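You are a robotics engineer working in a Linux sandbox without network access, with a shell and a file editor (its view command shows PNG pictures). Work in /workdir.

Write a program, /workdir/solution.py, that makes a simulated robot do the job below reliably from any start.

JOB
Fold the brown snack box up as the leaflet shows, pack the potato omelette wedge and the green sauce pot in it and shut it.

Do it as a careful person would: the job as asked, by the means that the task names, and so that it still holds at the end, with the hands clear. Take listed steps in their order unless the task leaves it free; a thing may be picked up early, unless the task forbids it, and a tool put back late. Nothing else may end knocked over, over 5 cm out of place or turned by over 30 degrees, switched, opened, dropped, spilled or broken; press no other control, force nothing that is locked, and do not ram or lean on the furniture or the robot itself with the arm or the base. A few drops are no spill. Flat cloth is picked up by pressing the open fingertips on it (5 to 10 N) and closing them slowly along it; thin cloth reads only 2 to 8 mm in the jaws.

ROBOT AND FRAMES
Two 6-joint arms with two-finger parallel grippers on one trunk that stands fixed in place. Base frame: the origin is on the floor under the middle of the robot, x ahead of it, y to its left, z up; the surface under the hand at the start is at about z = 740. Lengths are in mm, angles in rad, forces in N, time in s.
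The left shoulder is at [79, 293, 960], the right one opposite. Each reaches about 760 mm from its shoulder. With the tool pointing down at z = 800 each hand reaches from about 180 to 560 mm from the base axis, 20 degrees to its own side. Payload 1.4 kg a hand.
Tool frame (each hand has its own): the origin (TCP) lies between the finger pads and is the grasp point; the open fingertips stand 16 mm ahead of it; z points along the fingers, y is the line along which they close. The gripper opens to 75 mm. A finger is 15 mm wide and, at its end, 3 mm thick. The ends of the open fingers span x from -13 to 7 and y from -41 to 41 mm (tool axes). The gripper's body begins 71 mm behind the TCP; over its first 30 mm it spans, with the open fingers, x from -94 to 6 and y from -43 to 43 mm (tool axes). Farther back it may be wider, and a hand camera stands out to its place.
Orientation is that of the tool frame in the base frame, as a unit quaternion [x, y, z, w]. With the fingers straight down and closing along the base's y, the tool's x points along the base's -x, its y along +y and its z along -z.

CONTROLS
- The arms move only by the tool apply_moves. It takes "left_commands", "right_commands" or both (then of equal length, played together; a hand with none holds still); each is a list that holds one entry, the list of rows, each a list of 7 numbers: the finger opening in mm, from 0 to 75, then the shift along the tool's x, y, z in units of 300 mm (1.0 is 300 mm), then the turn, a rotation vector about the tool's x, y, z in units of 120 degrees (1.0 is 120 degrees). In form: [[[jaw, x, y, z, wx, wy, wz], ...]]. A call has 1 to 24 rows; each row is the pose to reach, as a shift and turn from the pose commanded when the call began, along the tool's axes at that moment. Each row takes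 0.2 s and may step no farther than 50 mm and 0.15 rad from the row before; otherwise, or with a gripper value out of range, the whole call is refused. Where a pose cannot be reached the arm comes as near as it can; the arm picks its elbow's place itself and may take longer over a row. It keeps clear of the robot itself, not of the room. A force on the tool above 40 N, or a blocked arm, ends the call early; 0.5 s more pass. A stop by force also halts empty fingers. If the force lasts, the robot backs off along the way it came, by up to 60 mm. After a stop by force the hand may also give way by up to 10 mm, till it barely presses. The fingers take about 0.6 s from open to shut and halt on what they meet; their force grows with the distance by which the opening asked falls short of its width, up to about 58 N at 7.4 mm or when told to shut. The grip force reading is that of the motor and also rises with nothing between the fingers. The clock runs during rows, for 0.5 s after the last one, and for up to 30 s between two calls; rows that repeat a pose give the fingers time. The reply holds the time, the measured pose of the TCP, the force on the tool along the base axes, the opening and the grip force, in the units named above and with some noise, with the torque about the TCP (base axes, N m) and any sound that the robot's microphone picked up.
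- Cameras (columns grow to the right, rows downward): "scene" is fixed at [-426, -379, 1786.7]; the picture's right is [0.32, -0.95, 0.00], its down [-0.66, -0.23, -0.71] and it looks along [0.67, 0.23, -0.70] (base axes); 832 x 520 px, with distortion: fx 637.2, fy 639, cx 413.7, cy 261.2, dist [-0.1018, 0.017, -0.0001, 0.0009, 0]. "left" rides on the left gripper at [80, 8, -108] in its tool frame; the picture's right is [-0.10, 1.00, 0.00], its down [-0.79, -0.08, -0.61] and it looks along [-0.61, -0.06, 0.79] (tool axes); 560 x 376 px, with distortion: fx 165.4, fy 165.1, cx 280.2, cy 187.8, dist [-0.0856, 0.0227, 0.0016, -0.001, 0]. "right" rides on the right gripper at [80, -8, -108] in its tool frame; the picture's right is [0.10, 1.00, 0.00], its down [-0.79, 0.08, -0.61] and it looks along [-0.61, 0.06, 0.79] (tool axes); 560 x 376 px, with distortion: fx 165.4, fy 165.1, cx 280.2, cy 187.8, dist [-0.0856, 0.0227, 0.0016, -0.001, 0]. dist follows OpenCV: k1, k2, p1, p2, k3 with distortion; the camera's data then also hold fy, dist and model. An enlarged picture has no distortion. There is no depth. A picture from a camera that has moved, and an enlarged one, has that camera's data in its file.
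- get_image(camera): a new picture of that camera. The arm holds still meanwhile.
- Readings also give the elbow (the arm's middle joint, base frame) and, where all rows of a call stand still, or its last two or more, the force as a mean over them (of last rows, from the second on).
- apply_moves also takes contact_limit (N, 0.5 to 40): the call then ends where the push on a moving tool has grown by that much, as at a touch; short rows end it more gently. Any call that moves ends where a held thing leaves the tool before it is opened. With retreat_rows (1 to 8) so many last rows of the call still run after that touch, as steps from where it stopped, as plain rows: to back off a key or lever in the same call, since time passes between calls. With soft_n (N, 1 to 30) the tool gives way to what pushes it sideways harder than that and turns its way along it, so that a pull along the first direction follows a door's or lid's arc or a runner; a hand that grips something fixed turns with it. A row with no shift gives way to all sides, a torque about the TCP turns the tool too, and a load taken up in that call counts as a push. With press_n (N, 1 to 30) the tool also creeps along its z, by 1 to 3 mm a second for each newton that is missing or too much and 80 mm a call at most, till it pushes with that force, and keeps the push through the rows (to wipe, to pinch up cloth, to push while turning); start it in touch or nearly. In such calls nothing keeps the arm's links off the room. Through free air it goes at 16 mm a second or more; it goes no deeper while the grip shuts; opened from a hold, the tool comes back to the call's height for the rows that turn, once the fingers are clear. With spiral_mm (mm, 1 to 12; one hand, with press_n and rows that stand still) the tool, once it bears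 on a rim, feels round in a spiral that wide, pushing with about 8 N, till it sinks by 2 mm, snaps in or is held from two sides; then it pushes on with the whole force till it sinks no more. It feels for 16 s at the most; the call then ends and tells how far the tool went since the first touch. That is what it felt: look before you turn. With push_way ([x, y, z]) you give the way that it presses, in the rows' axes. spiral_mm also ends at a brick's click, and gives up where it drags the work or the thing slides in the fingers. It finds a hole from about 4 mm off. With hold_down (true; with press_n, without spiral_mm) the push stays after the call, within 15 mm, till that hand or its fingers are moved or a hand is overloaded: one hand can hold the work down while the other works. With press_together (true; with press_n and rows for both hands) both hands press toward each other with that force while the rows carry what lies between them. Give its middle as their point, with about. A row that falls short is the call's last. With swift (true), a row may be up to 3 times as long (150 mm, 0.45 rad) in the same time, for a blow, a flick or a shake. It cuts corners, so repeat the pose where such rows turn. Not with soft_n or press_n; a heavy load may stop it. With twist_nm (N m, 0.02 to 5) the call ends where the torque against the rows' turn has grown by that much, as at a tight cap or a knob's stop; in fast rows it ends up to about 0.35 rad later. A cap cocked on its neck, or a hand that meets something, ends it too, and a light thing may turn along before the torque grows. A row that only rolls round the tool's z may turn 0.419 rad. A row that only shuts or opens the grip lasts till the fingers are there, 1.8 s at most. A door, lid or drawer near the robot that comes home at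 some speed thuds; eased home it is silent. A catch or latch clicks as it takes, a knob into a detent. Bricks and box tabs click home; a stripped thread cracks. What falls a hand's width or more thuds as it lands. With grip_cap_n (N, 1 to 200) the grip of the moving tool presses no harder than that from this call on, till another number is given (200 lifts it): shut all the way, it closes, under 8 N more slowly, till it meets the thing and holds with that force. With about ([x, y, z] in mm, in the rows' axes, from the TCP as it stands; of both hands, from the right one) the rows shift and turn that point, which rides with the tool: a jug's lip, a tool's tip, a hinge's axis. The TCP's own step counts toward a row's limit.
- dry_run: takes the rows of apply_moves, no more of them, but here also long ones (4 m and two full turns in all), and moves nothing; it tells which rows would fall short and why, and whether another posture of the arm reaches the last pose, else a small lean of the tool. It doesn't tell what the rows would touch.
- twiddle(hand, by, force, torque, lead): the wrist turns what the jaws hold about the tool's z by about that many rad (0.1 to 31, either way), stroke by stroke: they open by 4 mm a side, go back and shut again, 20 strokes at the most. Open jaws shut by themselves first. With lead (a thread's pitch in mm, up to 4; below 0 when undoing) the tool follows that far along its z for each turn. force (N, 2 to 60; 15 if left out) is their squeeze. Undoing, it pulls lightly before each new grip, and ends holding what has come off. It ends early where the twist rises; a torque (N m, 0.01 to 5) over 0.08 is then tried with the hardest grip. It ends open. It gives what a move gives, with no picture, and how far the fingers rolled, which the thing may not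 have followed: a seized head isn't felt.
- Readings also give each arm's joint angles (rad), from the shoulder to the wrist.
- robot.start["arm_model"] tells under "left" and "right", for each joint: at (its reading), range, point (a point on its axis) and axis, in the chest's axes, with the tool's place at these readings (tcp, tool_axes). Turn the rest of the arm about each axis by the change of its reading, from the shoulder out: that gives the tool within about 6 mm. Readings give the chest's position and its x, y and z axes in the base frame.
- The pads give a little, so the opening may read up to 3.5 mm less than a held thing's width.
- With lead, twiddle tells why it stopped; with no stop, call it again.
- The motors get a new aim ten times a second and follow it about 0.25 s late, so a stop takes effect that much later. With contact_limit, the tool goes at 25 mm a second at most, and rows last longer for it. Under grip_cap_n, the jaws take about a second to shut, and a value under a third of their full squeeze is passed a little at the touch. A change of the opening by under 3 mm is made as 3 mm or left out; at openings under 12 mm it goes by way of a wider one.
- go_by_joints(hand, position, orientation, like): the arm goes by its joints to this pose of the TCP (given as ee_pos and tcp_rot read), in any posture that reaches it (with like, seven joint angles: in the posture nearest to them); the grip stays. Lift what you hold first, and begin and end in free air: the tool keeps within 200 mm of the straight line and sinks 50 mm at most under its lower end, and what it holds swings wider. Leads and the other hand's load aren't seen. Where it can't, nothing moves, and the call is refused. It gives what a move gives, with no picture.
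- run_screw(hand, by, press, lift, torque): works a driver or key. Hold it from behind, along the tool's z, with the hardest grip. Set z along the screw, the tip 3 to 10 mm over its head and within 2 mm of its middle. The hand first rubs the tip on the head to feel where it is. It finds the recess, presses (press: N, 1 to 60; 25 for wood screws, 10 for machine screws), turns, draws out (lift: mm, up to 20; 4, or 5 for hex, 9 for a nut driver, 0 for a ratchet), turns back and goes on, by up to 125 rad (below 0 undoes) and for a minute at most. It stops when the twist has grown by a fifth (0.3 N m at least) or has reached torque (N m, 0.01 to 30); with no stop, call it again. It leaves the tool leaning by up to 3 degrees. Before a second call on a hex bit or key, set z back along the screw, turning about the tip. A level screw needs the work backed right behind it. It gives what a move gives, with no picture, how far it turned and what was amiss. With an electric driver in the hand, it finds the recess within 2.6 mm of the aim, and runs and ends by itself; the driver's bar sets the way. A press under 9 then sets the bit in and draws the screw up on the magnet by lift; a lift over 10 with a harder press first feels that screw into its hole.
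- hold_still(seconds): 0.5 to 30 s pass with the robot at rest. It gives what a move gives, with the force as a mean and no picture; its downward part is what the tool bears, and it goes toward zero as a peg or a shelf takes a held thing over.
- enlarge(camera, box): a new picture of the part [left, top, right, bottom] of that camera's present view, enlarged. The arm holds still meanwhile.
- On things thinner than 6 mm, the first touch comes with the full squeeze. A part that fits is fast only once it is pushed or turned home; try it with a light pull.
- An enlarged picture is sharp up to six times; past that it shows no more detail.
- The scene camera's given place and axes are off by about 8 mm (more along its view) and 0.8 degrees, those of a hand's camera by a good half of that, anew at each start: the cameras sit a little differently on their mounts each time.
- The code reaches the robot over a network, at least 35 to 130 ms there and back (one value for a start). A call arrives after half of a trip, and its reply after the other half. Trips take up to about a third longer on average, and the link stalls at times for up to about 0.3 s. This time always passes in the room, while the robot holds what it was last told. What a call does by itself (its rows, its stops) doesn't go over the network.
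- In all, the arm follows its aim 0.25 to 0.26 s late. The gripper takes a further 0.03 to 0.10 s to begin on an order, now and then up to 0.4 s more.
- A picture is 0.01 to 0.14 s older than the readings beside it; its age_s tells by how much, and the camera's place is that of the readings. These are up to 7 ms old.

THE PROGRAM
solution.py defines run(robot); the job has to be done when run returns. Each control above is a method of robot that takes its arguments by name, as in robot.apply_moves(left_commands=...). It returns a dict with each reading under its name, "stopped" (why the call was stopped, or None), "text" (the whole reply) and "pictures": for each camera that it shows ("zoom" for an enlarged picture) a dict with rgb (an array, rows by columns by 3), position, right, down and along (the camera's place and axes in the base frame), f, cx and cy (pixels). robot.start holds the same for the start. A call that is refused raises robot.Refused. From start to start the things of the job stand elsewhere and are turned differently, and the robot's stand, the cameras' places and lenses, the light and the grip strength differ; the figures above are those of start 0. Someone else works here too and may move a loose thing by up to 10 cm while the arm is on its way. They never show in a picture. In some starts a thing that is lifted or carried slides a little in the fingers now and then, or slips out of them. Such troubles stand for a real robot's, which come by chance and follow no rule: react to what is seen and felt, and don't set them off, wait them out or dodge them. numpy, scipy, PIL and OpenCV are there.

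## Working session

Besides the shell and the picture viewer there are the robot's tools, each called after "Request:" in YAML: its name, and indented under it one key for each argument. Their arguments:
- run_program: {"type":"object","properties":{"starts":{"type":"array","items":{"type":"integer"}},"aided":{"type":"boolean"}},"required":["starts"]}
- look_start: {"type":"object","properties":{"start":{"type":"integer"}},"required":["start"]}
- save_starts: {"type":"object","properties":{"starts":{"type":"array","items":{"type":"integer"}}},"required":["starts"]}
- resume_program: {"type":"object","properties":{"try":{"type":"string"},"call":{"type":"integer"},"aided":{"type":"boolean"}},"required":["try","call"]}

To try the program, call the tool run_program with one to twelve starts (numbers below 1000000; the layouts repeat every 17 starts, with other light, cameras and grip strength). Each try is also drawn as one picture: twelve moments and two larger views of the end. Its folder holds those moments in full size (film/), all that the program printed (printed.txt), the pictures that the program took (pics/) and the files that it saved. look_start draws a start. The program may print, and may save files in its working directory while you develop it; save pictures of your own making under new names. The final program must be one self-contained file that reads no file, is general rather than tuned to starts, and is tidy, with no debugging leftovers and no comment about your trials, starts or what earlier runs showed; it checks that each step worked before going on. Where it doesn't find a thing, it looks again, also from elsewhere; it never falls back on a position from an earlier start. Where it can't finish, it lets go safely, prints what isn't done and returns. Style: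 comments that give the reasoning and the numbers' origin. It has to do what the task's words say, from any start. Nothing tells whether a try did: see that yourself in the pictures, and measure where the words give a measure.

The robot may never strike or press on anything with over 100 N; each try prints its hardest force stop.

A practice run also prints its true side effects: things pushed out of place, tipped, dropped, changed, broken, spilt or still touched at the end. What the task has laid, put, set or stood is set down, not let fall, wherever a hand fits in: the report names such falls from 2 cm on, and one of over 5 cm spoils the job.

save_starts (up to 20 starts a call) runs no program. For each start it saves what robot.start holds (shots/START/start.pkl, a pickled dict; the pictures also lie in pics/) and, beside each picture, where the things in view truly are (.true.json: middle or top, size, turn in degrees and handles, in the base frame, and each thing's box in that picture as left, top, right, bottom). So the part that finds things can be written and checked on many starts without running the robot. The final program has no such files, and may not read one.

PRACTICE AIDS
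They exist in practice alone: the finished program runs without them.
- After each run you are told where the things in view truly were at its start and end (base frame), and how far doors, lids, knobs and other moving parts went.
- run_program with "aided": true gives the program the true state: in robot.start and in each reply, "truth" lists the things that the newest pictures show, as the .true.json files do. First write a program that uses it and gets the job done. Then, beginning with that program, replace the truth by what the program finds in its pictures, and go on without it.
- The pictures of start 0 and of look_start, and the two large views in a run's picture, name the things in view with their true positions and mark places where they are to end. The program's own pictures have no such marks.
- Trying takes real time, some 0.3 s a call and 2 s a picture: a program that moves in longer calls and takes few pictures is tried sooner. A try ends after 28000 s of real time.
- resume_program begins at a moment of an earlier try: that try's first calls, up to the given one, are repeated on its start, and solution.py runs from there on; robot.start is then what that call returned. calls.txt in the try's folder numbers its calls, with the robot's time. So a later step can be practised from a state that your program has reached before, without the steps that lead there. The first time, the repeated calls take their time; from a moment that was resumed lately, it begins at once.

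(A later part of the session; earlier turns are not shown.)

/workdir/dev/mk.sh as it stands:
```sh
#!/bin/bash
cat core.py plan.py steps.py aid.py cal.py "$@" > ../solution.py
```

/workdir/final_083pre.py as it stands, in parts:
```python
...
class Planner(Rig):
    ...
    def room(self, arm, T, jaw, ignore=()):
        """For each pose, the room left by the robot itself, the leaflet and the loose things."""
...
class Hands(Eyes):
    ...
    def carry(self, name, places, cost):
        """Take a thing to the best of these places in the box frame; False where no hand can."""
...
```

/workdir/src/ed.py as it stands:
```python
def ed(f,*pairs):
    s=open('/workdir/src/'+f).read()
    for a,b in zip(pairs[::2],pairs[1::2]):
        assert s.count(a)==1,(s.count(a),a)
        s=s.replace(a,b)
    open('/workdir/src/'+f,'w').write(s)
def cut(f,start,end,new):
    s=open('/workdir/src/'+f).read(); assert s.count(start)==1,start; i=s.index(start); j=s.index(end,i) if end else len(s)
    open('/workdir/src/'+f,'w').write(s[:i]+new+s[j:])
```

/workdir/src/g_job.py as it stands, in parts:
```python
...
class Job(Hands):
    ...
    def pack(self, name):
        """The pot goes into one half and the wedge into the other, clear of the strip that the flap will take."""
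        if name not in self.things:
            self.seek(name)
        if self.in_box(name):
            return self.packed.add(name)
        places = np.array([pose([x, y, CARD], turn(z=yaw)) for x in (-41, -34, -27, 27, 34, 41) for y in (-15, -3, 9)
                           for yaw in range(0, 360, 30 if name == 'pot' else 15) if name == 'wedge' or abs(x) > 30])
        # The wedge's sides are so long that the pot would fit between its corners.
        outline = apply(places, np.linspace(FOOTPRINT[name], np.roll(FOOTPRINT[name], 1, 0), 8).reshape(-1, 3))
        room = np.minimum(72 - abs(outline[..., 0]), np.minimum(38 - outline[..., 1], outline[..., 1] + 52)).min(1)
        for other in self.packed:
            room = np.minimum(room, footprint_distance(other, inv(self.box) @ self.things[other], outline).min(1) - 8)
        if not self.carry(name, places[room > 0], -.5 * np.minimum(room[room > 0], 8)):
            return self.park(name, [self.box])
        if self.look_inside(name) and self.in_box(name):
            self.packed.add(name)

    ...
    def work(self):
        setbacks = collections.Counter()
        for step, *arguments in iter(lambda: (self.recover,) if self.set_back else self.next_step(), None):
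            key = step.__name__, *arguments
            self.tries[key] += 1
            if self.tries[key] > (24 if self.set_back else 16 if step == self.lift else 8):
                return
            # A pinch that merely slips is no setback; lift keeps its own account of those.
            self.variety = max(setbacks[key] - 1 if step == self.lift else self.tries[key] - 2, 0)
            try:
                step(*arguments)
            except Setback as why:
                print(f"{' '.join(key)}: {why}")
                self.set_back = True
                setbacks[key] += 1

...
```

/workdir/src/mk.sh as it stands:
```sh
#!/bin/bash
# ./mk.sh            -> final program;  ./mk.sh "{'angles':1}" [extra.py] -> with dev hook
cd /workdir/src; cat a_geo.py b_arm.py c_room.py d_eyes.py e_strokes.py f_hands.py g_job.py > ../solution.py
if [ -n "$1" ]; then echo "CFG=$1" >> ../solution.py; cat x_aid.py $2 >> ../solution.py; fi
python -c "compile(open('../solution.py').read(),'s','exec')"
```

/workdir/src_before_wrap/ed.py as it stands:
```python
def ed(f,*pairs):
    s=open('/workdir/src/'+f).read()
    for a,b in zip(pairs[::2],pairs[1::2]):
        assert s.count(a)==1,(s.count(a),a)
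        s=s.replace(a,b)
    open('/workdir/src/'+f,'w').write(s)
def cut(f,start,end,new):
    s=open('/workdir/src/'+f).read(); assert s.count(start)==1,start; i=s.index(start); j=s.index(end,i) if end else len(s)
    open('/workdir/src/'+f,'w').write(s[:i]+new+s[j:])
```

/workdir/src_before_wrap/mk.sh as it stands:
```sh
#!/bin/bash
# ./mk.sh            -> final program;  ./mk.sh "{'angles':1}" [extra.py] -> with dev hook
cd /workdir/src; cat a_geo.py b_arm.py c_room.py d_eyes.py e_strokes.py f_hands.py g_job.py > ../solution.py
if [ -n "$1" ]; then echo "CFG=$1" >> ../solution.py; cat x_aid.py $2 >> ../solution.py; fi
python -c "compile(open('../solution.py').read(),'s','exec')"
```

```bash
cd /workdir/src; sed -n 120,242p b_arm.py
```

```text
        swing = np.arcsin(np.clip((z * np.cross(UP, out)).sum(-1), -1, 1))
        link = np.cos(pitch)[..., None] * out - np.sin(pitch)[..., None] * UP
        roll = np.arctan2((x * np.cross(z, link)).sum(-1), (x * link).sum(-1))
        far = ((wrist - shoulder) * out).sum(-1) - 20 - 74 * np.sin(pitch)
        high = wrist[..., 2] - shoulder[2] - 74 * np.cos(pitch)
        span = np.hypot(far, high)
        bend = np.arccos(np.clip((span ** 2 - upper ** 2 - fore ** 2) / (2 * upper * fore), -1, 1))
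        lift = np.arctan2(far, high) - np.arctan2(fore * np.sin(bend), upper + fore * np.cos(bend))
        q = np.stack([-self.side * np.arctan2(out[..., 1], out[..., 0]), lift, bend + .24, pitch - lift - bend - .24,
                      np.pi / 2 + self.side * swing, -self.side * roll], -1) - self.errors[:6]
        spare = np.minimum(upper + fore - 6 - span, (np.minimum(q - self.low, self.high - q).min(-1) - .05) * 200)
        root = shoulder + 20 * out
        elbow = root + upper * (out * np.sin(lift)[..., None] + UP * np.cos(lift)[..., None])
        end = root + out * far[..., None] + UP * high[..., None]
        links = [wrist - 40 * link, wrist - 70 * link, end, (end + wrist) / 2 - 25 * link]
        links += [elbow + (end - elbow) * t for t in (0, .2, .4, .6, .8)]
        return q, spare, apply(foot, np.stack(links, -2))


class Rig:
    """Moves the arms along true poses."""

    def __init__(self, robot):
        self.robot, self.heard = robot, ''
        self.load = None  # while a thing is in the air: the arm, and the pose in which it took it
        self.arms = [Arm(name, robot.start) for name in HANDS]

    def other(self, arm):
        return self.arms[arm is self.arms[0]]

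    def take(self, reply):
        self.heard += ' '.join(line for line in reply['text'].split('\n') if 'heard' in line)
        for arm in self.arms:
            arm.read(reply)

    def wait(self, seconds):
        self.take(self.robot.hold_still(seconds=seconds))

    def anchor(self, arm):
        """Rows count from the commanded pose, which is not reported; go_by_joints sets it to a known one."""
        T = arm.command @ inv(TIP)
        vector = rot_vector(T[:3, :3])
        quaternion = [*(unit(vector) * math.sin(norm(vector) / 2)).tolist(), math.cos(norm(vector) / 2)]
        try:
            self.take(self.robot.go_by_joints(hand=arm.name, position=T[:3, 3].tolist(), orientation=quaternion,
                                              like=np.insert(arm.q, 2, 0).tolist()))
        except self.robot.Refused:
            return
        arm.anchored = True

    def go(self, arm, path, **options):
        self.go_together({arm: path}, **options)

    def go_together(self, paths, step=20, twist=.1, hold=1, **options):
        """Follow paths of equal length. A waypoint is a pose, or (pose, jaw) or (pose, jaw, push).

        A row takes 0.2 s, so step (mm) and twist (rad) set the speed; hold repeats the last row.
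        """
        rows, before = {arm: [] for arm in paths}, {arm: (arm.aim, arm.q_aim, arm.push) for arm in paths}
        for waypoints in zip(*paths.values()):
            waypoints = [w if isinstance(w, tuple) else (w,) for w in waypoints]
            longest = np.max([distance(arm.aim, w[0]) for arm, w in zip(paths, waypoints)], 0)
            count = max(1, math.ceil((longest / [step, twist]).max() - .01))
            for arm, w in zip(paths, waypoints):
                jaw = w[1] if len(w) > 1 else arm.jaw
                push = w[2] if len(w) > 2 else np.zeros(3)
                for part in np.arange(1, count + 1) / count:
                    q, miss = arm.joints_near(between(arm.aim, w[0], part), arm.q_aim)
                    if miss > 25:
                        for own, state in before.items():
                            own.aim, own.q_aim, own.push = state
                        raise Setback(f'the {arm.name} hand cannot reach its way')
                    arm.way, arm.q_aim = np.clip(arm.way + (q - arm.q_aim) / .002, -1, 1), q
                    command = arm.command_for(q, arm.push + (push - arm.push) * part)
                    rows[arm].append((command, arm.jaw + (jaw - arm.jaw) * part))
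                arm.aim, arm.jaw, arm.push = w[0], jaw, push
        self.play(rows, hold, options)

    def play(self, rows, hold, options):
        """Cut the rows to the robot's limits (50 mm and 0.15 rad a row, 24 rows a call) and send them."""
        short, last = {arm: [] for arm in rows}, {arm: arm.command for arm in rows}
        for row in zip(*rows.values()):
            longest = np.max([distance(last[arm] @ inv(TIP), T @ inv(TIP)) for arm, (T, _) in zip(rows, row)], 0)
            count = max(1, math.ceil((longest / [46, .14]).max()))
            for arm, (T, jaw) in zip(rows, row):
                short[arm] += [(between(last[arm], T, (i + 1) / count), jaw) for i in range(count)]
                last[arm] = T
        for own in short.values():
            own += own[-1:] * hold
        size = math.ceil(len(own) / math.ceil(len(own) / 24))
        for first in range(0, len(own), size):
            stop = self.send({arm: own[first:first + size] for arm, own in short.items()}, options)
            if 'left the tool' in stop and not self.load:
                # That was only card sliding between the fingers. Both arms' commands were reset, so both go on.
                done = first + int(re.search(r'row (\d+)', stop)[1]) - 1
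                rest = {arm: short.get(arm, [(arm.command, arm.jaw)] * len(own))[done:] for arm in self.arms}
                for arm in self.arms:
                    arm.command, arm.anchored = arm.reading, False
                return self.play(rest, 0, options)
            if stop:
                if 'left the tool' in stop and self.load[0].squeeze < .6:
                    self.load = None
                # A stop sets both arms' commands to where they are; a pose out of reach only that of the arm concerned.
                for arm in rows if stop.startswith(('out of reach', 'refused')) else self.arms:
                    arm.restart()
                raise Setback(f'a move fell short ({stop})')

    def send(self, rows, options):
        """One call; gives the reason if it was cut short."""
        commands = {}
        for arm, own in rows.items():
            moves = [(TIP @ inv(arm.command) @ T @ inv(TIP), jaw) for T, jaw in own]
            commands[arm.name + '_commands'] = [[
                np.r_[np.clip(jaw, 0, 75), D[:3, 3] / 300, rot_vector(D[:3, :3]) / rad(120)].tolist()
                for D, jaw in moves]]
        try:
            reply = self.robot.apply_moves(**commands, **options)
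        except self.robot.Refused as why:
            return f'refused: {why}'
        self.take(reply)
        for arm, own in rows.items():
            arm.command = own[-1][0]
        return (reply['stopped'] or '').split(';')[0] or 'out of reach' * ('out of reach' in reply['text'])
```

```bash
cd /workdir; sed -n 119,130p runs/083_start179/calls.txt | cut -c1-400; sed -n 1,118p src/b_arm.py
```

```text
119 272.3 s apply_moves
120 273.9 s apply_moves
121 277.7 s apply_moves
122 278.8 s apply_moves
123 279.6 s apply_moves
124 281.0 s apply_moves
125 282.3 s apply_moves
126 283.2 s go_by_joints
127 285.9 s apply_moves
128 287.3 s apply_moves
129 287.4 s get_image
130 289.3 s apply_moves

# ------------------------------------------------------------------ the arms

JOINTS = [0, 1, 3, 4, 5, 6]  # the third of the seven readings is a joint that this arm lacks
TIP = pose([0, 0, 16])  # the fingertips from the TCP
CAMERA = pose([80, 0, -124])  # the hand camera from the fingertips
# The joints' servos: stiffness (N m per rad) and the lead that overcomes their friction (rad).
STIFFNESS = np.array([80, 80, 80, 10, 10, 10])
FRICTION = np.array([5, 11, 11, 7, 4, 5]) / 1000
# What the motor readings miss, as the hand cameras show it: bending (rad per N m), and play that
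# is taken up against the last motion and by the arm's weight (rad).
BENDING = np.array([0, .52, .42, 6, 1.1, 0]) / 1000
PLAY = np.array([2.6, .74, .15, .43, 1, 1]) / 1000
SAG = np.array([0, 2.2, 0, 2.8, 3.8, 0]) / 1000
LINK_KG = np.array([1.47, .98, .47, .35, .6])
# The spread of the errors that are new at each start: joint zeros, the camera's mount (shift, turn)
# and the arm's foot (shift, tilt).
ERROR_SPREAD = np.array([.01, .01, .01, .03, .03, .05] + [4] * 3 + [.005] * 3 + [8, 4, 2.5, .004, .004, 1e-4])


def bent(q, least):
    """Keep the elbow off its straight, singular pose at 0.24 rad; shoulder and wrist make up for that."""
    return q + np.maximum(least - q[..., 2:3], 0) * [0, -.5, 1, -.5, 0, 0]


class Arm:
    """Kinematics of one arm, its estimated errors, and what it was last told."""

    def __init__(self, name, start):
        model, chest = start['arm_model'][name], np.array([0, 0, 960])
        self.name, self.side = name, 1 if name == 'left' else -1
        self.q0 = np.array(model['at'])[JOINTS]
        self.points = np.array(model['point'])[JOINTS] + chest
        self.axes = unit(np.array(model['axis'])[JOINTS])
        self.low, self.high = np.array(model['range'])[JOINTS].T
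        self.tips0 = pose(model['tcp'] + chest, nearest_rotation(model['tool_axes'])) @ TIP
        self.errors = np.zeros(len(ERROR_SPREAD))
        self.view = self.card = None  # its camera's last picture, and the card's colour in that camera
        self.way = np.zeros(6)  # which way each joint last turned, -1 to 1
        self.read(start)
        self.jaw = self.opening
        self.restart()

    def read(self, reply):
        x, y, z, w = unit(reply[self.name + '_tcp_rot'])
        vector = unit([x, y, z]) * 2 * math.atan2(norm([x, y, z]), w)
        self.reading = pose(reply[self.name + '_ee_pos'], rot(vector)) @ TIP
        self.q = np.array(reply[self.name + '_joint angles'])[JOINTS]
        self.opening, self.squeeze = reply[self.name + '_opening'], reply[self.name + '_gripper_force']

    def restart(self):
        """Go on from where the arm is."""
        self.command, self.q_aim, self.aim = self.reading, self.q.copy(), self.tips()
        self.push, self.anchored = np.zeros(3), False

    def nominal(self, q):
        """The fingertips' pose and the joints' points and axes, as the robot reckons them."""
        R, t, points, axes_now = np.eye(3), np.zeros(3), np.empty((6, 3)), np.empty((6, 3))
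        for i in range(6):
            points[i], axes_now[i] = R @ self.points[i] + t, R @ self.axes[i]
            R = R @ rot(self.axes[i] * (q[i] - self.q0[i]))
            t = points[i] - R @ self.points[i]
        return pose(t, R) @ self.tips0, points, axes_now

    def slack(self, q, way):
        """How far the links have turned beyond the motors."""
        T, P, A = self.nominal(q)
        centres = np.array([*(P[1:4] + P[2:5]) / 2, P[5], apply(T, [-35, 0, -106])])
        load = np.zeros(6)
        for i in range(1, 6):
            lever = LINK_KG[i - 1:] @ (centres[i - 1:] - P[i])
            load[i] = .00981 * (lever[0] * A[i, 1] - lever[1] * A[i, 0])
        return BENDING * load + SAG * np.tanh(load / .15) - PLAY * way

    def foot(self, errors):
        # The stand gives under the arm: on average 2 mm down and 0.015 rad of tilt.
        return pose(errors[12:15] - 2 * UP) @ about(self.points[0], errors[15:] + [0, -.015, 0])

    def real(self, q, errors=None, slack=None):
        """As nominal, but where things truly are."""
        errors = self.errors if errors is None else errors
        T, P, A = self.nominal(q + errors[:6] + (self.slack(q, self.way) if slack is None else slack))
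        T[:3, 3] -= 1.65 * (unit(P[2] - P[1]) + unit(P[3] - P[2]))  # both long links are that much short
        foot = self.foot(errors)
        return foot @ T, apply(foot, P), A @ foot[:3, :3].T

    def tips(self):
        """Where the fingertips are now."""
        return self.real(self.q)[0] @ inv(self.nominal(self.q)[0]) @ self.reading

    def joints_near(self, T, q):
        """Damped Newton steps from q to the joints for the true pose T; and the miss (1 rad as 200 mm)."""
        for _ in range(20):
            now, P, A = self.real(q)
            miss = np.r_[T[:3, 3] - now[:3, 3], 200 * rot_vector(T[:3, :3] @ now[:3, :3].T)]
            if norm(miss) < .05:
                break
            J = np.c_[np.cross(A, now[:3, 3] - P), 200 * A].T
            step = np.linalg.solve(J.T @ J + 25 * np.eye(6), J.T @ miss)
            q = np.clip(bent(q + step * min(1, .5 / (abs(step).max() + 1e-9)), .36), self.low, self.high)
        return q, norm(miss)

    def command_for(self, q, push):
        """The pose to ask for so that the soft joints come to q and the fingertips push as given."""
        T, P, A = self.nominal(q)
        torque = np.cross(A, T[:3, 3] - P) @ push / 1000
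        return self.nominal(q + self.way * FRICTION + torque / STIFFNESS)[0]

    def posture(self, T):
        """In closed form, for any array of poses: the joints, the reach to spare (mm), and points on the links.

        The lengths are those of the robot's arm model: upper arm, forearm and the wrist's offsets.
        """
        foot, shoulder, upper, fore = self.foot(self.errors), np.array([*self.points[0][:2], 960]), 262.3, 250.6
        T = inv(foot) @ T
        x, z = T[..., :3, 0], T[..., :3, 2]
        wrist = T[..., :3, 3] - 44 * x - 182.3 * z
        out = unit((wrist - shoulder) * [1, 1, 0])
```

```bash
cd /workdir; grep -al 'left the tool' runs/0[6-8]*/printed.txt | while read f; do echo $f $(grep -a 'left the tool' $f | head -2 | cut -c1-130); done | head -20; for r in 188 190; do grep -a ' wedge \| wedge$\|RECOVER' runs/083_start$r/log.txt | grep -av '^==' | cut -c1-110; done
```

```text
runs/060_start39/printed.txt pack wedge: a move fell short (stopped in row 11 (right hand): the held thing left the tool)
runs/060_start46/printed.txt pack wedge: a move fell short (stopped in row 6 (left hand): the held thing left the tool)
runs/062_start19/printed.txt pack wedge: a move fell short (stopped in row 8 (left hand): the held thing left the tool)
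runs/062_start20/printed.txt lift inner: a move fell short (stopped in row 8 (left hand): the held thing left the tool) lift inner: a move fell short (stopped in row 5 (left hand): the held thing left the tool)
runs/062_start24/printed.txt pack wedge: a move fell short (stopped in row 8 (left hand): the held thing left the tool)
runs/062_start38/printed.txt lift wall+: a move fell short (stopped in row 3 (right hand): the held thing left the tool) pack wedge: a move fell short (stopped in row 6 (left hand): the held thing left the tool)
  20 wedge 0.59 [556.  44.  48.] (array([568.,  39., 752.]), 44)
  63 wedge 0.58 [556.  40.  42.] (array([568.,  39., 752.]), 44)
  146 wedge 0.78 [562.  43.  42.] (array([568.,  39., 752.]), 44)
  148 wedge 0.70 [593.5 -32.   42. ] (array([597., -36., 752.]), 43)
  RECOVER
  166 wedge 0.63 [588. -32.  42.] (array([597., -36., 752.]), 43)
  438 wedge 0.86 [586.5 -11.   15. ] (array([589., -11., 752.]), 17)
  RECOVER
  456 wedge 0.58 [584. -12.  18.] (array([589., -11., 752.]), 17)
  458 wedge 0.87 [585.5 -10.5  15. ] (array([589., -11., 752.]), 17)
  460 wedge 0.83 [584. -12.  18.] (array([589., -11., 752.]), 17)
  486 wedge 0.75 [402.5 -32.2 -39. ] (array([407., -24., 754.]), -37)
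  20 wedge 0.60 [568. -12.  90.] (array([563., -10., 752.]), 91)
  59 wedge 0.59 [568. -12.  87.] (array([563., -10., 752.]), 91)
  108 wedge 0.73 [574.  -10.5  90. ] (array([563., -10., 752.]), 91)
  110 wedge 0.84 [572.5  -4.5  90. ] (array([563., -10., 752.]), 91)
  RECOVER
  268 wedge 0.58 [624. 176. 180.] (array([627., 182., 752.]), -180)
  455 wedge 0.87 [630. 176. 180.] (array([627., 182., 752.]), -180)
  457 wedge 0.85 [ 588.   225.5 -174. ] (array([585., 233., 752.]), -175)
  RECOVER
  475 wedge 0.54 [ 584.  224. -174.] (array([585., 233., 752.]), -175)
  477 wedge 0.87 [ 587.  227. -177.] (array([585., 233., 752.]), -175)
  479 wedge 0.85 [ 588.5  227.  -174. ] (array([585., 233., 752.]), -175)
  502 wedge 0.71 [426.4 -80.4 102. ] (array([419., -85., 754.]), 101)
```

```bash
cd /workdir/src; python - <<'E'
from ed import *
ed('g_job.py','''        if not self.carry(name, places[room > 0], -.5 * np.minimum(room[room > 0], 8)):
''','''        good = room > np.clip(room.max() - 2, -4, 0)  # half of these margins may go if nothing else fits
        if not self.carry(name, places[good], -.5 * np.minimum(room[good], 8)):
''','''            except Setback as why:
''','''            except (Setback, ValueError, LookupError) as why:  # the last two come up where a plan has no choice left
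''')
E
sed -n 1,198p a_geo.py
```

```text
"""Fold the flat snack box, pack the omelette wedge and the sauce pot, and shut the lid.

The box is a chain of rigid panels. One filter fits that model to the hand cameras' pictures and so
follows the box's place, every crease's angle and the arms' own errors. Each step is chosen from the
angles last seen, so a step that did not work is done again. Lengths are in mm, forces in N, crease
angles in degrees. Poses are 4 x 4 matrices; a hand's pose is that of the middle of its fingertips.
"""
import collections
import contextlib
import copy
import itertools
import math
import re

import cv2
import numpy as np

HANDS = ('left', 'right')
TABLE = 740.0
UP = np.array([0, 0, 1.0])
rad = math.radians


class Setback(Exception):
    """A step cannot go on as planned; the hands withdraw and the job is looked at afresh."""


# ------------------------------------------------------------------ geometry

def sind(angle):
    return math.sin(rad(angle))


def cosd(angle):
    return math.cos(rad(angle))


def norm(v):
    return np.linalg.norm(v, axis=-1)


def unit(v):
    v = np.asarray(v, float)
    return v / (norm(v)[..., None] + 1e-12)


def rot(vector):
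    return cv2.Rodrigues(np.array(vector, float))[0]


def turn(x=0, y=0, z=0):
    """The rotation whose vector is given in degrees."""
    return rot(np.radians([x, y, z]))


def rot_vector(R):
    w = np.array([R[2, 1] - R[1, 2], R[0, 2] - R[2, 0], R[1, 0] - R[0, 1]]) / 2
    sine, cosine = norm(w), (np.trace(R) - 1) / 2
    if sine < 1e-4 and cosine < 0:
        return cv2.Rodrigues(R)[0][:, 0]
    return w * (math.atan2(sine, cosine) / sine if sine > 1e-9 else 1)


def nearest_rotation(columns):
    U, _, V = np.linalg.svd(np.array(columns, float).T)
    return U @ V


def axes(z, x):
    z = unit(z)
    x = unit(x - z * np.dot(x, z))
    return np.c_[x, np.cross(z, x), z]


def pose(place, R=np.eye(3)):
    """One pose, or an array of them where places or rotations are stacked."""
    place = np.asarray(place, float)
    T = np.zeros(np.broadcast_shapes(place.shape[:-1], R.shape[:-2]) + (4, 4))
    T[..., :3, :3], T[..., :3, 3], T[..., 3, 3] = R, place, 1
    return T


def on_table(x, y, yaw=0):
    return pose([x, y, TABLE], turn(z=yaw))


def flat(T):
    """The reverse of on_table."""
    return np.array([T[0, 3], T[1, 3], math.degrees(math.atan2(T[1, 0], T[0, 0]))])


def inv(T):
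    return pose(-T[:3, :3].T @ T[:3, 3], T[:3, :3].T)


def apply(T, points):
    return np.asarray(points, float) @ np.swapaxes(T[..., :3, :3], -1, -2) + (
        T[:3, 3] if T.ndim == 2 else T[..., None, :3, 3])


def shift(T, by):
    T = T.copy()
    T[..., :3, 3] += by
    return T


def about(point, vector):
    R = rot(vector)
    return pose(point - R @ np.asarray(point, float), R)


def between(A, B, part):
    R = A[:3, :3] @ rot(rot_vector(A[:3, :3].T @ B[:3, :3]) * part)
    return pose(A[:3, 3] + (B[:3, 3] - A[:3, 3]) * part, R)


def distance(A, B):
    """The shift (mm) and the turn (rad) between two poses."""
    return norm(A[:3, 3] - B[:3, 3]), norm(rot_vector(A[:3, :3].T @ B[:3, :3]))


# ------------------------------------------------------------------ the box and the things
# Box frame: origin under the middle of the floor, y toward the front wall, z up.
# The outlines are the die-cut's, measured on the flat blank.

CARD = 1.6


def mirrored(*half):
    return list(half) + [(-x, y) for x, y in half[::-1]]


def sided(sign, *corners):
    return [(sign * x, y) for x, y in corners][::sign]


# name: (parent, a point on the crease, direction away from the crease, outline anticlockwise)
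WALL = (81, -59.6), (142.6, -59.6), (142.6, 59.6), (81, 59.6)
EAR = (82.5, 59.6), (141.2, 59.6), (141.2, 99.5), (131.5, 118.8), (82.5, 118.8)
PANELS = {
    'floor': (None, None, None, mirrored((81, -62), (81, 62))),
    'wall+': ('floor', (81, 0), (1, 0), sided(1, *WALL)),
    'wall-': ('floor', (-81, 0), (-1, 0), sided(-1, *WALL)),
    'ear+': ('wall+', (0, 59.6), (0, 1), sided(1, *EAR)),
    'ear-': ('wall-', (0, 59.6), (0, 1), sided(-1, *EAR)),
    'front': ('floor', (0, 62), (0, 1), mirrored((82, 62), (82, 124))),
    'top': ('front', (0, 124), (0, 1), mirrored((78.7, 124), (78.7, 129))),
    'inner': ('top', (0, 129), (0, 1), mirrored((78.5, 129), (75.5, 188.2))),
    'back': ('floor', (0, -62), (0, -1), mirrored((80.6, -124), (80.6, -62))),
    'lid': ('back', (0, -124), (0, -1), mirrored((77.2, -241), (77.2, -124))),
    'flap': ('lid', (0, -241), (0, -1), mirrored((61.4, -294.6), (73.1, -241))),
}
NAMES = list(PANELS)
CREASES = NAMES[1:]
OUTLINES = {name: np.array(panel[3], float) for name, panel in PANELS.items()}

# Footprints in each thing's own frame. The pot is 54 across its lid; the wedge is a sector of
# radius 75 and 38 degrees whose origin is its centre of weight, 47 from the point.
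HEIGHT = {'pot': 25, 'wedge': 24}
FOOTPRINT = {
    'pot': np.array([(27 * cosd(a), 27 * sind(a), 0) for a in range(0, 360, 20)]),
    'wedge': np.array([(-47, 0, 0)] + [(75 * cosd(a) - 47, 75 * sind(a), 0) for a in (-19, -9, 0, 9, 19)]),
}


def panel_frames(angles):
    """For each panel, the pose that takes it from the flat blank to its folded place."""
    frames = {'floor': np.eye(4)}
    for name in CREASES:
        parent, point, (dx, dy), _ = PANELS[name]
        frames[name] = frames[parent] @ about([*point, CARD / 2], np.array([dy, -dx, 0]) * rad(angles.get(name, 0)))
    return frames


def slope(angles):
    """How far the lid has come from lying on the table; it is shut at 180 degrees."""
    return angles['back'] + angles['lid']


def panel_corners(angles):
    frames = panel_frames(angles)
    return [apply(frames[name], np.c_[xy, np.full(len(xy), CARD / 2)]) for name, xy in OUTLINES.items()]


def panel_distance(name, frame, points):
    local = apply(inv(frame), points)
    beside = np.maximum(np.maximum(OUTLINES[name].min(0) - local[..., :2], local[..., :2] - OUTLINES[name].max(0)), 0)
    return np.sqrt((beside ** 2).sum(-1) + (local[..., 2] - CARD / 2) ** 2) - CARD / 2


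def crease_frame(name):
    """A frame on the middle of a crease of the flat blank, x across the panel; and the panel's width."""
    _, point, across, _ = PANELS[name]
    middle = OUTLINES[name].mean(0)
    origin = middle + np.dot(point - middle, across) * np.array(across)
    return pose([*origin, 0], axes(UP, [*across, 0])), ((OUTLINES[name] - origin) @ across).max()
```

```bash
cd /workdir/src; grep -n '#\|"""' c_room.py e_strokes.py | cut -c1-150 | sed 's/^[a-z_]*.py://; s/:  */: /' | head -150
```

```text
2:# ------------------------------------------------------------------ keeping clear
5: """The gripper as spheres: x, y, z, radius, and the share of the opening that moves each along y."""
7: # A finger tapers: for each depth behind its tip, its thickness, its far side in x and a count.
12: spheres += [(x, y, -97, 14, 0) for x in (-82, -44, -6) for y in (-32, 0, 32)]  # rail
13: spheres += [(-44, 0, z, 31, 0) for z in (-125, -155, -190)]  # motor
14: spheres += [(x, 0, -138, 7, 0) for x in (5, 25, 45, 65)] + [(90, 0, -136, 26, 0)]  # camera on its stalk
24:ARM_RADII = np.r_[COARSE[:, 3], 36, 36, 48, 38, 55, 52, 44, 38, 40]  # the hand, then the points of Arm.posture
37: """The room between two arms, given as arm_points, less the 18 mm by which the robot's own check may be off."""
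44: """Distance from a solid, given how far points lie beyond each of its square faces."""
49: """The beam that carries the arms reaches out to x = 166, between z = 793 and 859."""
60: """The room between hand poses in the box frame and the table or the panels that stand up.
63: """
69: # A raised lid is a long lever: two degrees of doubt make 6 mm at its flap.
76: """Room is welcome up to 15 mm, and a lack of it weighs heavily."""
88: """Alternative paths for one hand in the box frame, given step by step with the creases' angles at each."""
98: # Some strokes are tight by their nature; the roomiest of them then counts as having enough.
105: """Knows where things stand, and finds ways and strokes that keep clear of them."""
111: self.things = {}  # name: pose of its underside
112: self.leaflet = None  # pose of the middle of its lower edge, y toward its back
113: self.edge = None  # the table's near edge: inward normal and offset
114: self.variety = 0  # grows while a step keeps failing, so that other strokes get their turn
117: """The leaflet is an A3 sheet that leans at 63 degrees on a prop 193 deep."""
128: """For each pose, the room left by the robot itself, the leaflet and the loose things."""
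131: # The robot refuses to bring fingers, gripper and wrist nearer to its trunk than this.
143: """The best choices among strokes for the box at that pose: their indices, room and merit."""
152: # Fingertips that come down to the table's height need the table under them.
160: """Choose from lead for this arm and from each (strokes, steps of lead meanwhile) for the other arm."""
179: """The best of the strokes for one arm while the other stays where it is."""
192: """For each pose, the room left by everything, with nothing to be touched."""
199: """A pose given by its joints that has the fingertips above the leaflet's top (z = 1005)."""
207: """A way by the joints to the goal, straight if that is clear, else over and around; and its room."""
241: """Leave the box by the straight way that keeps clearest of it."""
2:# ------------------------------------------------------------------ strokes, all in the box frame
4:FRONT_WALL = 'front', 'top', 'inner', 'ear+', 'ear-'  # the layers of the finished front wall
5:OPEN = {'back': 91, 'lid': -30}  # the box stands, and the lid leans away so far that its flap is clear of the opening
10: """Fingers straight down, with the camera's side toward that bearing."""
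15: """Orientations that lean only about the closing direction, so that both fingertips stay at one height."""
24:# Leaning by more than about 46 degrees puts the gripper's body on the table.
34: """How far the shut fingertips' lowest corner lies under their middle."""
39: """Poses at a point, raised where needed so that the fingertips stay above that height."""
46: """Points on the long edges of both fingers, 31 on each, 2 mm apart from the tip back."""
54: """Slide poses along a way till the fingers just touch the panel's outside; and how far up the finger."""
65: """Open fingertips come down on a flat panel and pin it to the table."""
71: """Upright fingers meet the card with their pads, which grip it a little better than the table does.
74: """
84: """The fingers take a standing wall by its upper half; they leave lengthwise, with the creases as last given."""
98: """One open finger beside the panel's edge and one behind its crease; then the hand tips up about the latter.
102: """
104: # The inner wall's bend is shared by two creases, so it needs more of it to stay up.
106: # Its tabs stand out by 2 mm from 27 to 62 off the middle, and the fingertip must not straddle a tab's corner.
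119: """Shut fingertips behind a panel, under its free edge; and the way out of the panel there.
122: """
133: """The fingertips slide under a lifted panel's edge and push it over; their flank must not overhang that edge."""
144: """Shut fingertips behind an ear, low down: higher up they would lean over it and jam it."""
158: """The fingers come down astride a side wall, to the table, and hold it 2 degrees short of upright."""
166: """The rear fingertip leads the inner wall up, over the ears and down, while the other comes before the front wall.
170: """
189: jaw *= jaw >= 12  # the gripper makes smaller openings by way of a wide one
196: # An inner wall that is over already would jam on the ears, so the front fingertip alone does the raising.
207: """The last step is the grip on the front wall, beside which the other hand needs room."""
219: """The flat end of the shut fingers on the front wall's ridge, sloping so that it cannot slip off outward."""
220: tilts = list(itertools.product((12, 19, 26), range(-30, 31, 10), (90, -90)))  # inward, sideways, roll
228: """The standing flap is the handle by which the lid comes off the table."""
239: """Shut fingertips on the lid's outside, that far from its crease; while it is low, under its far end."""
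248: """Shut fingertips push the lid up from behind until it is steep enough to be taken by its side."""
257: """The fingers take the lid by a side edge, low down, and lead it until the back wall stands and it leans away."""
268: """Shut fingertips press the lid down, 90 from its crease, until it is 2 degrees past level."""
276: """Shut fingertips stand before the front wall, so that the box cannot slide away from a push on its lid."""
284: """One fingertip on the lid and one on the flap, that far from their crease.
287: """
296: """Fingers astride the flap's crease lead it forward until the back wall stands and the lid slopes by 33 degrees."""
308: """Squeeze the flap's crease to 130 degrees and lead it down until its edge is 20 mm below the front wall's top."""
312: # The front fingertip lets the flap swing forward and does not sink meanwhile, since the wall is just below it.
320: """With the rear fingertip farther from the crease the hand leans less at the end, but its grip is less even."""
329: """Hand poses in a thing's frame, with the fingertips 4 mm above its underside; and the cost of each.
333: """
340: # The pads' middle, 3 mm off the tool's axis, crosses that line just under the top, so that
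341: # leaning fingers reach well past it.
350: """Shut fingertips dip 7 mm behind a thing and draw it along; with the camera to one side they reach farthest."""
357: # A side that is met at a slant lets the thing slip away sideways.
```

```bash
cd /workdir/src; export OMP_NUM_THREADS=1; ./mk.sh; awk 'length>120{print FILENAME": "FNR}' ../solution.py; python -m pyflakes ../solution.py 2>&1 | head; grep -niE 'trial|debug|start [0-9]|earlier run|truth|pickle|open\(' ../solution.py; timeout 300 python dry.py 2 | cut -c1-300; cp ../solution.py ../final_084.py; wc ../solution.py
```

```text
python3.13: No module named pyflakes
  view ['wall-', 'ear-'] 2 [0.86, 5.97]
2 OK [ 467. -155.    8.] calls 333 pics 90 sim 930 cpu 40 
    (1s) pot:L0 Pp[448,244] D[544,-153,8] liftl-:R17 foldl-:L22 wedge:L15 Pw[592,280] t D[444,-3,-8] lifter:L14 t D[469,-183,-44] liftl+:R3 t D[469,-62,-32] foldl+:R22 t D[443,-63,-8] earr+:L17 t D[494,-63,-8] earr-:L17 t D[444,-213,-8] front:L13(8s) t D[444,-92,-8] liftap:R15 foldap:R20 t D[469,-18
  2433  17126 128628 ../solution.py
```

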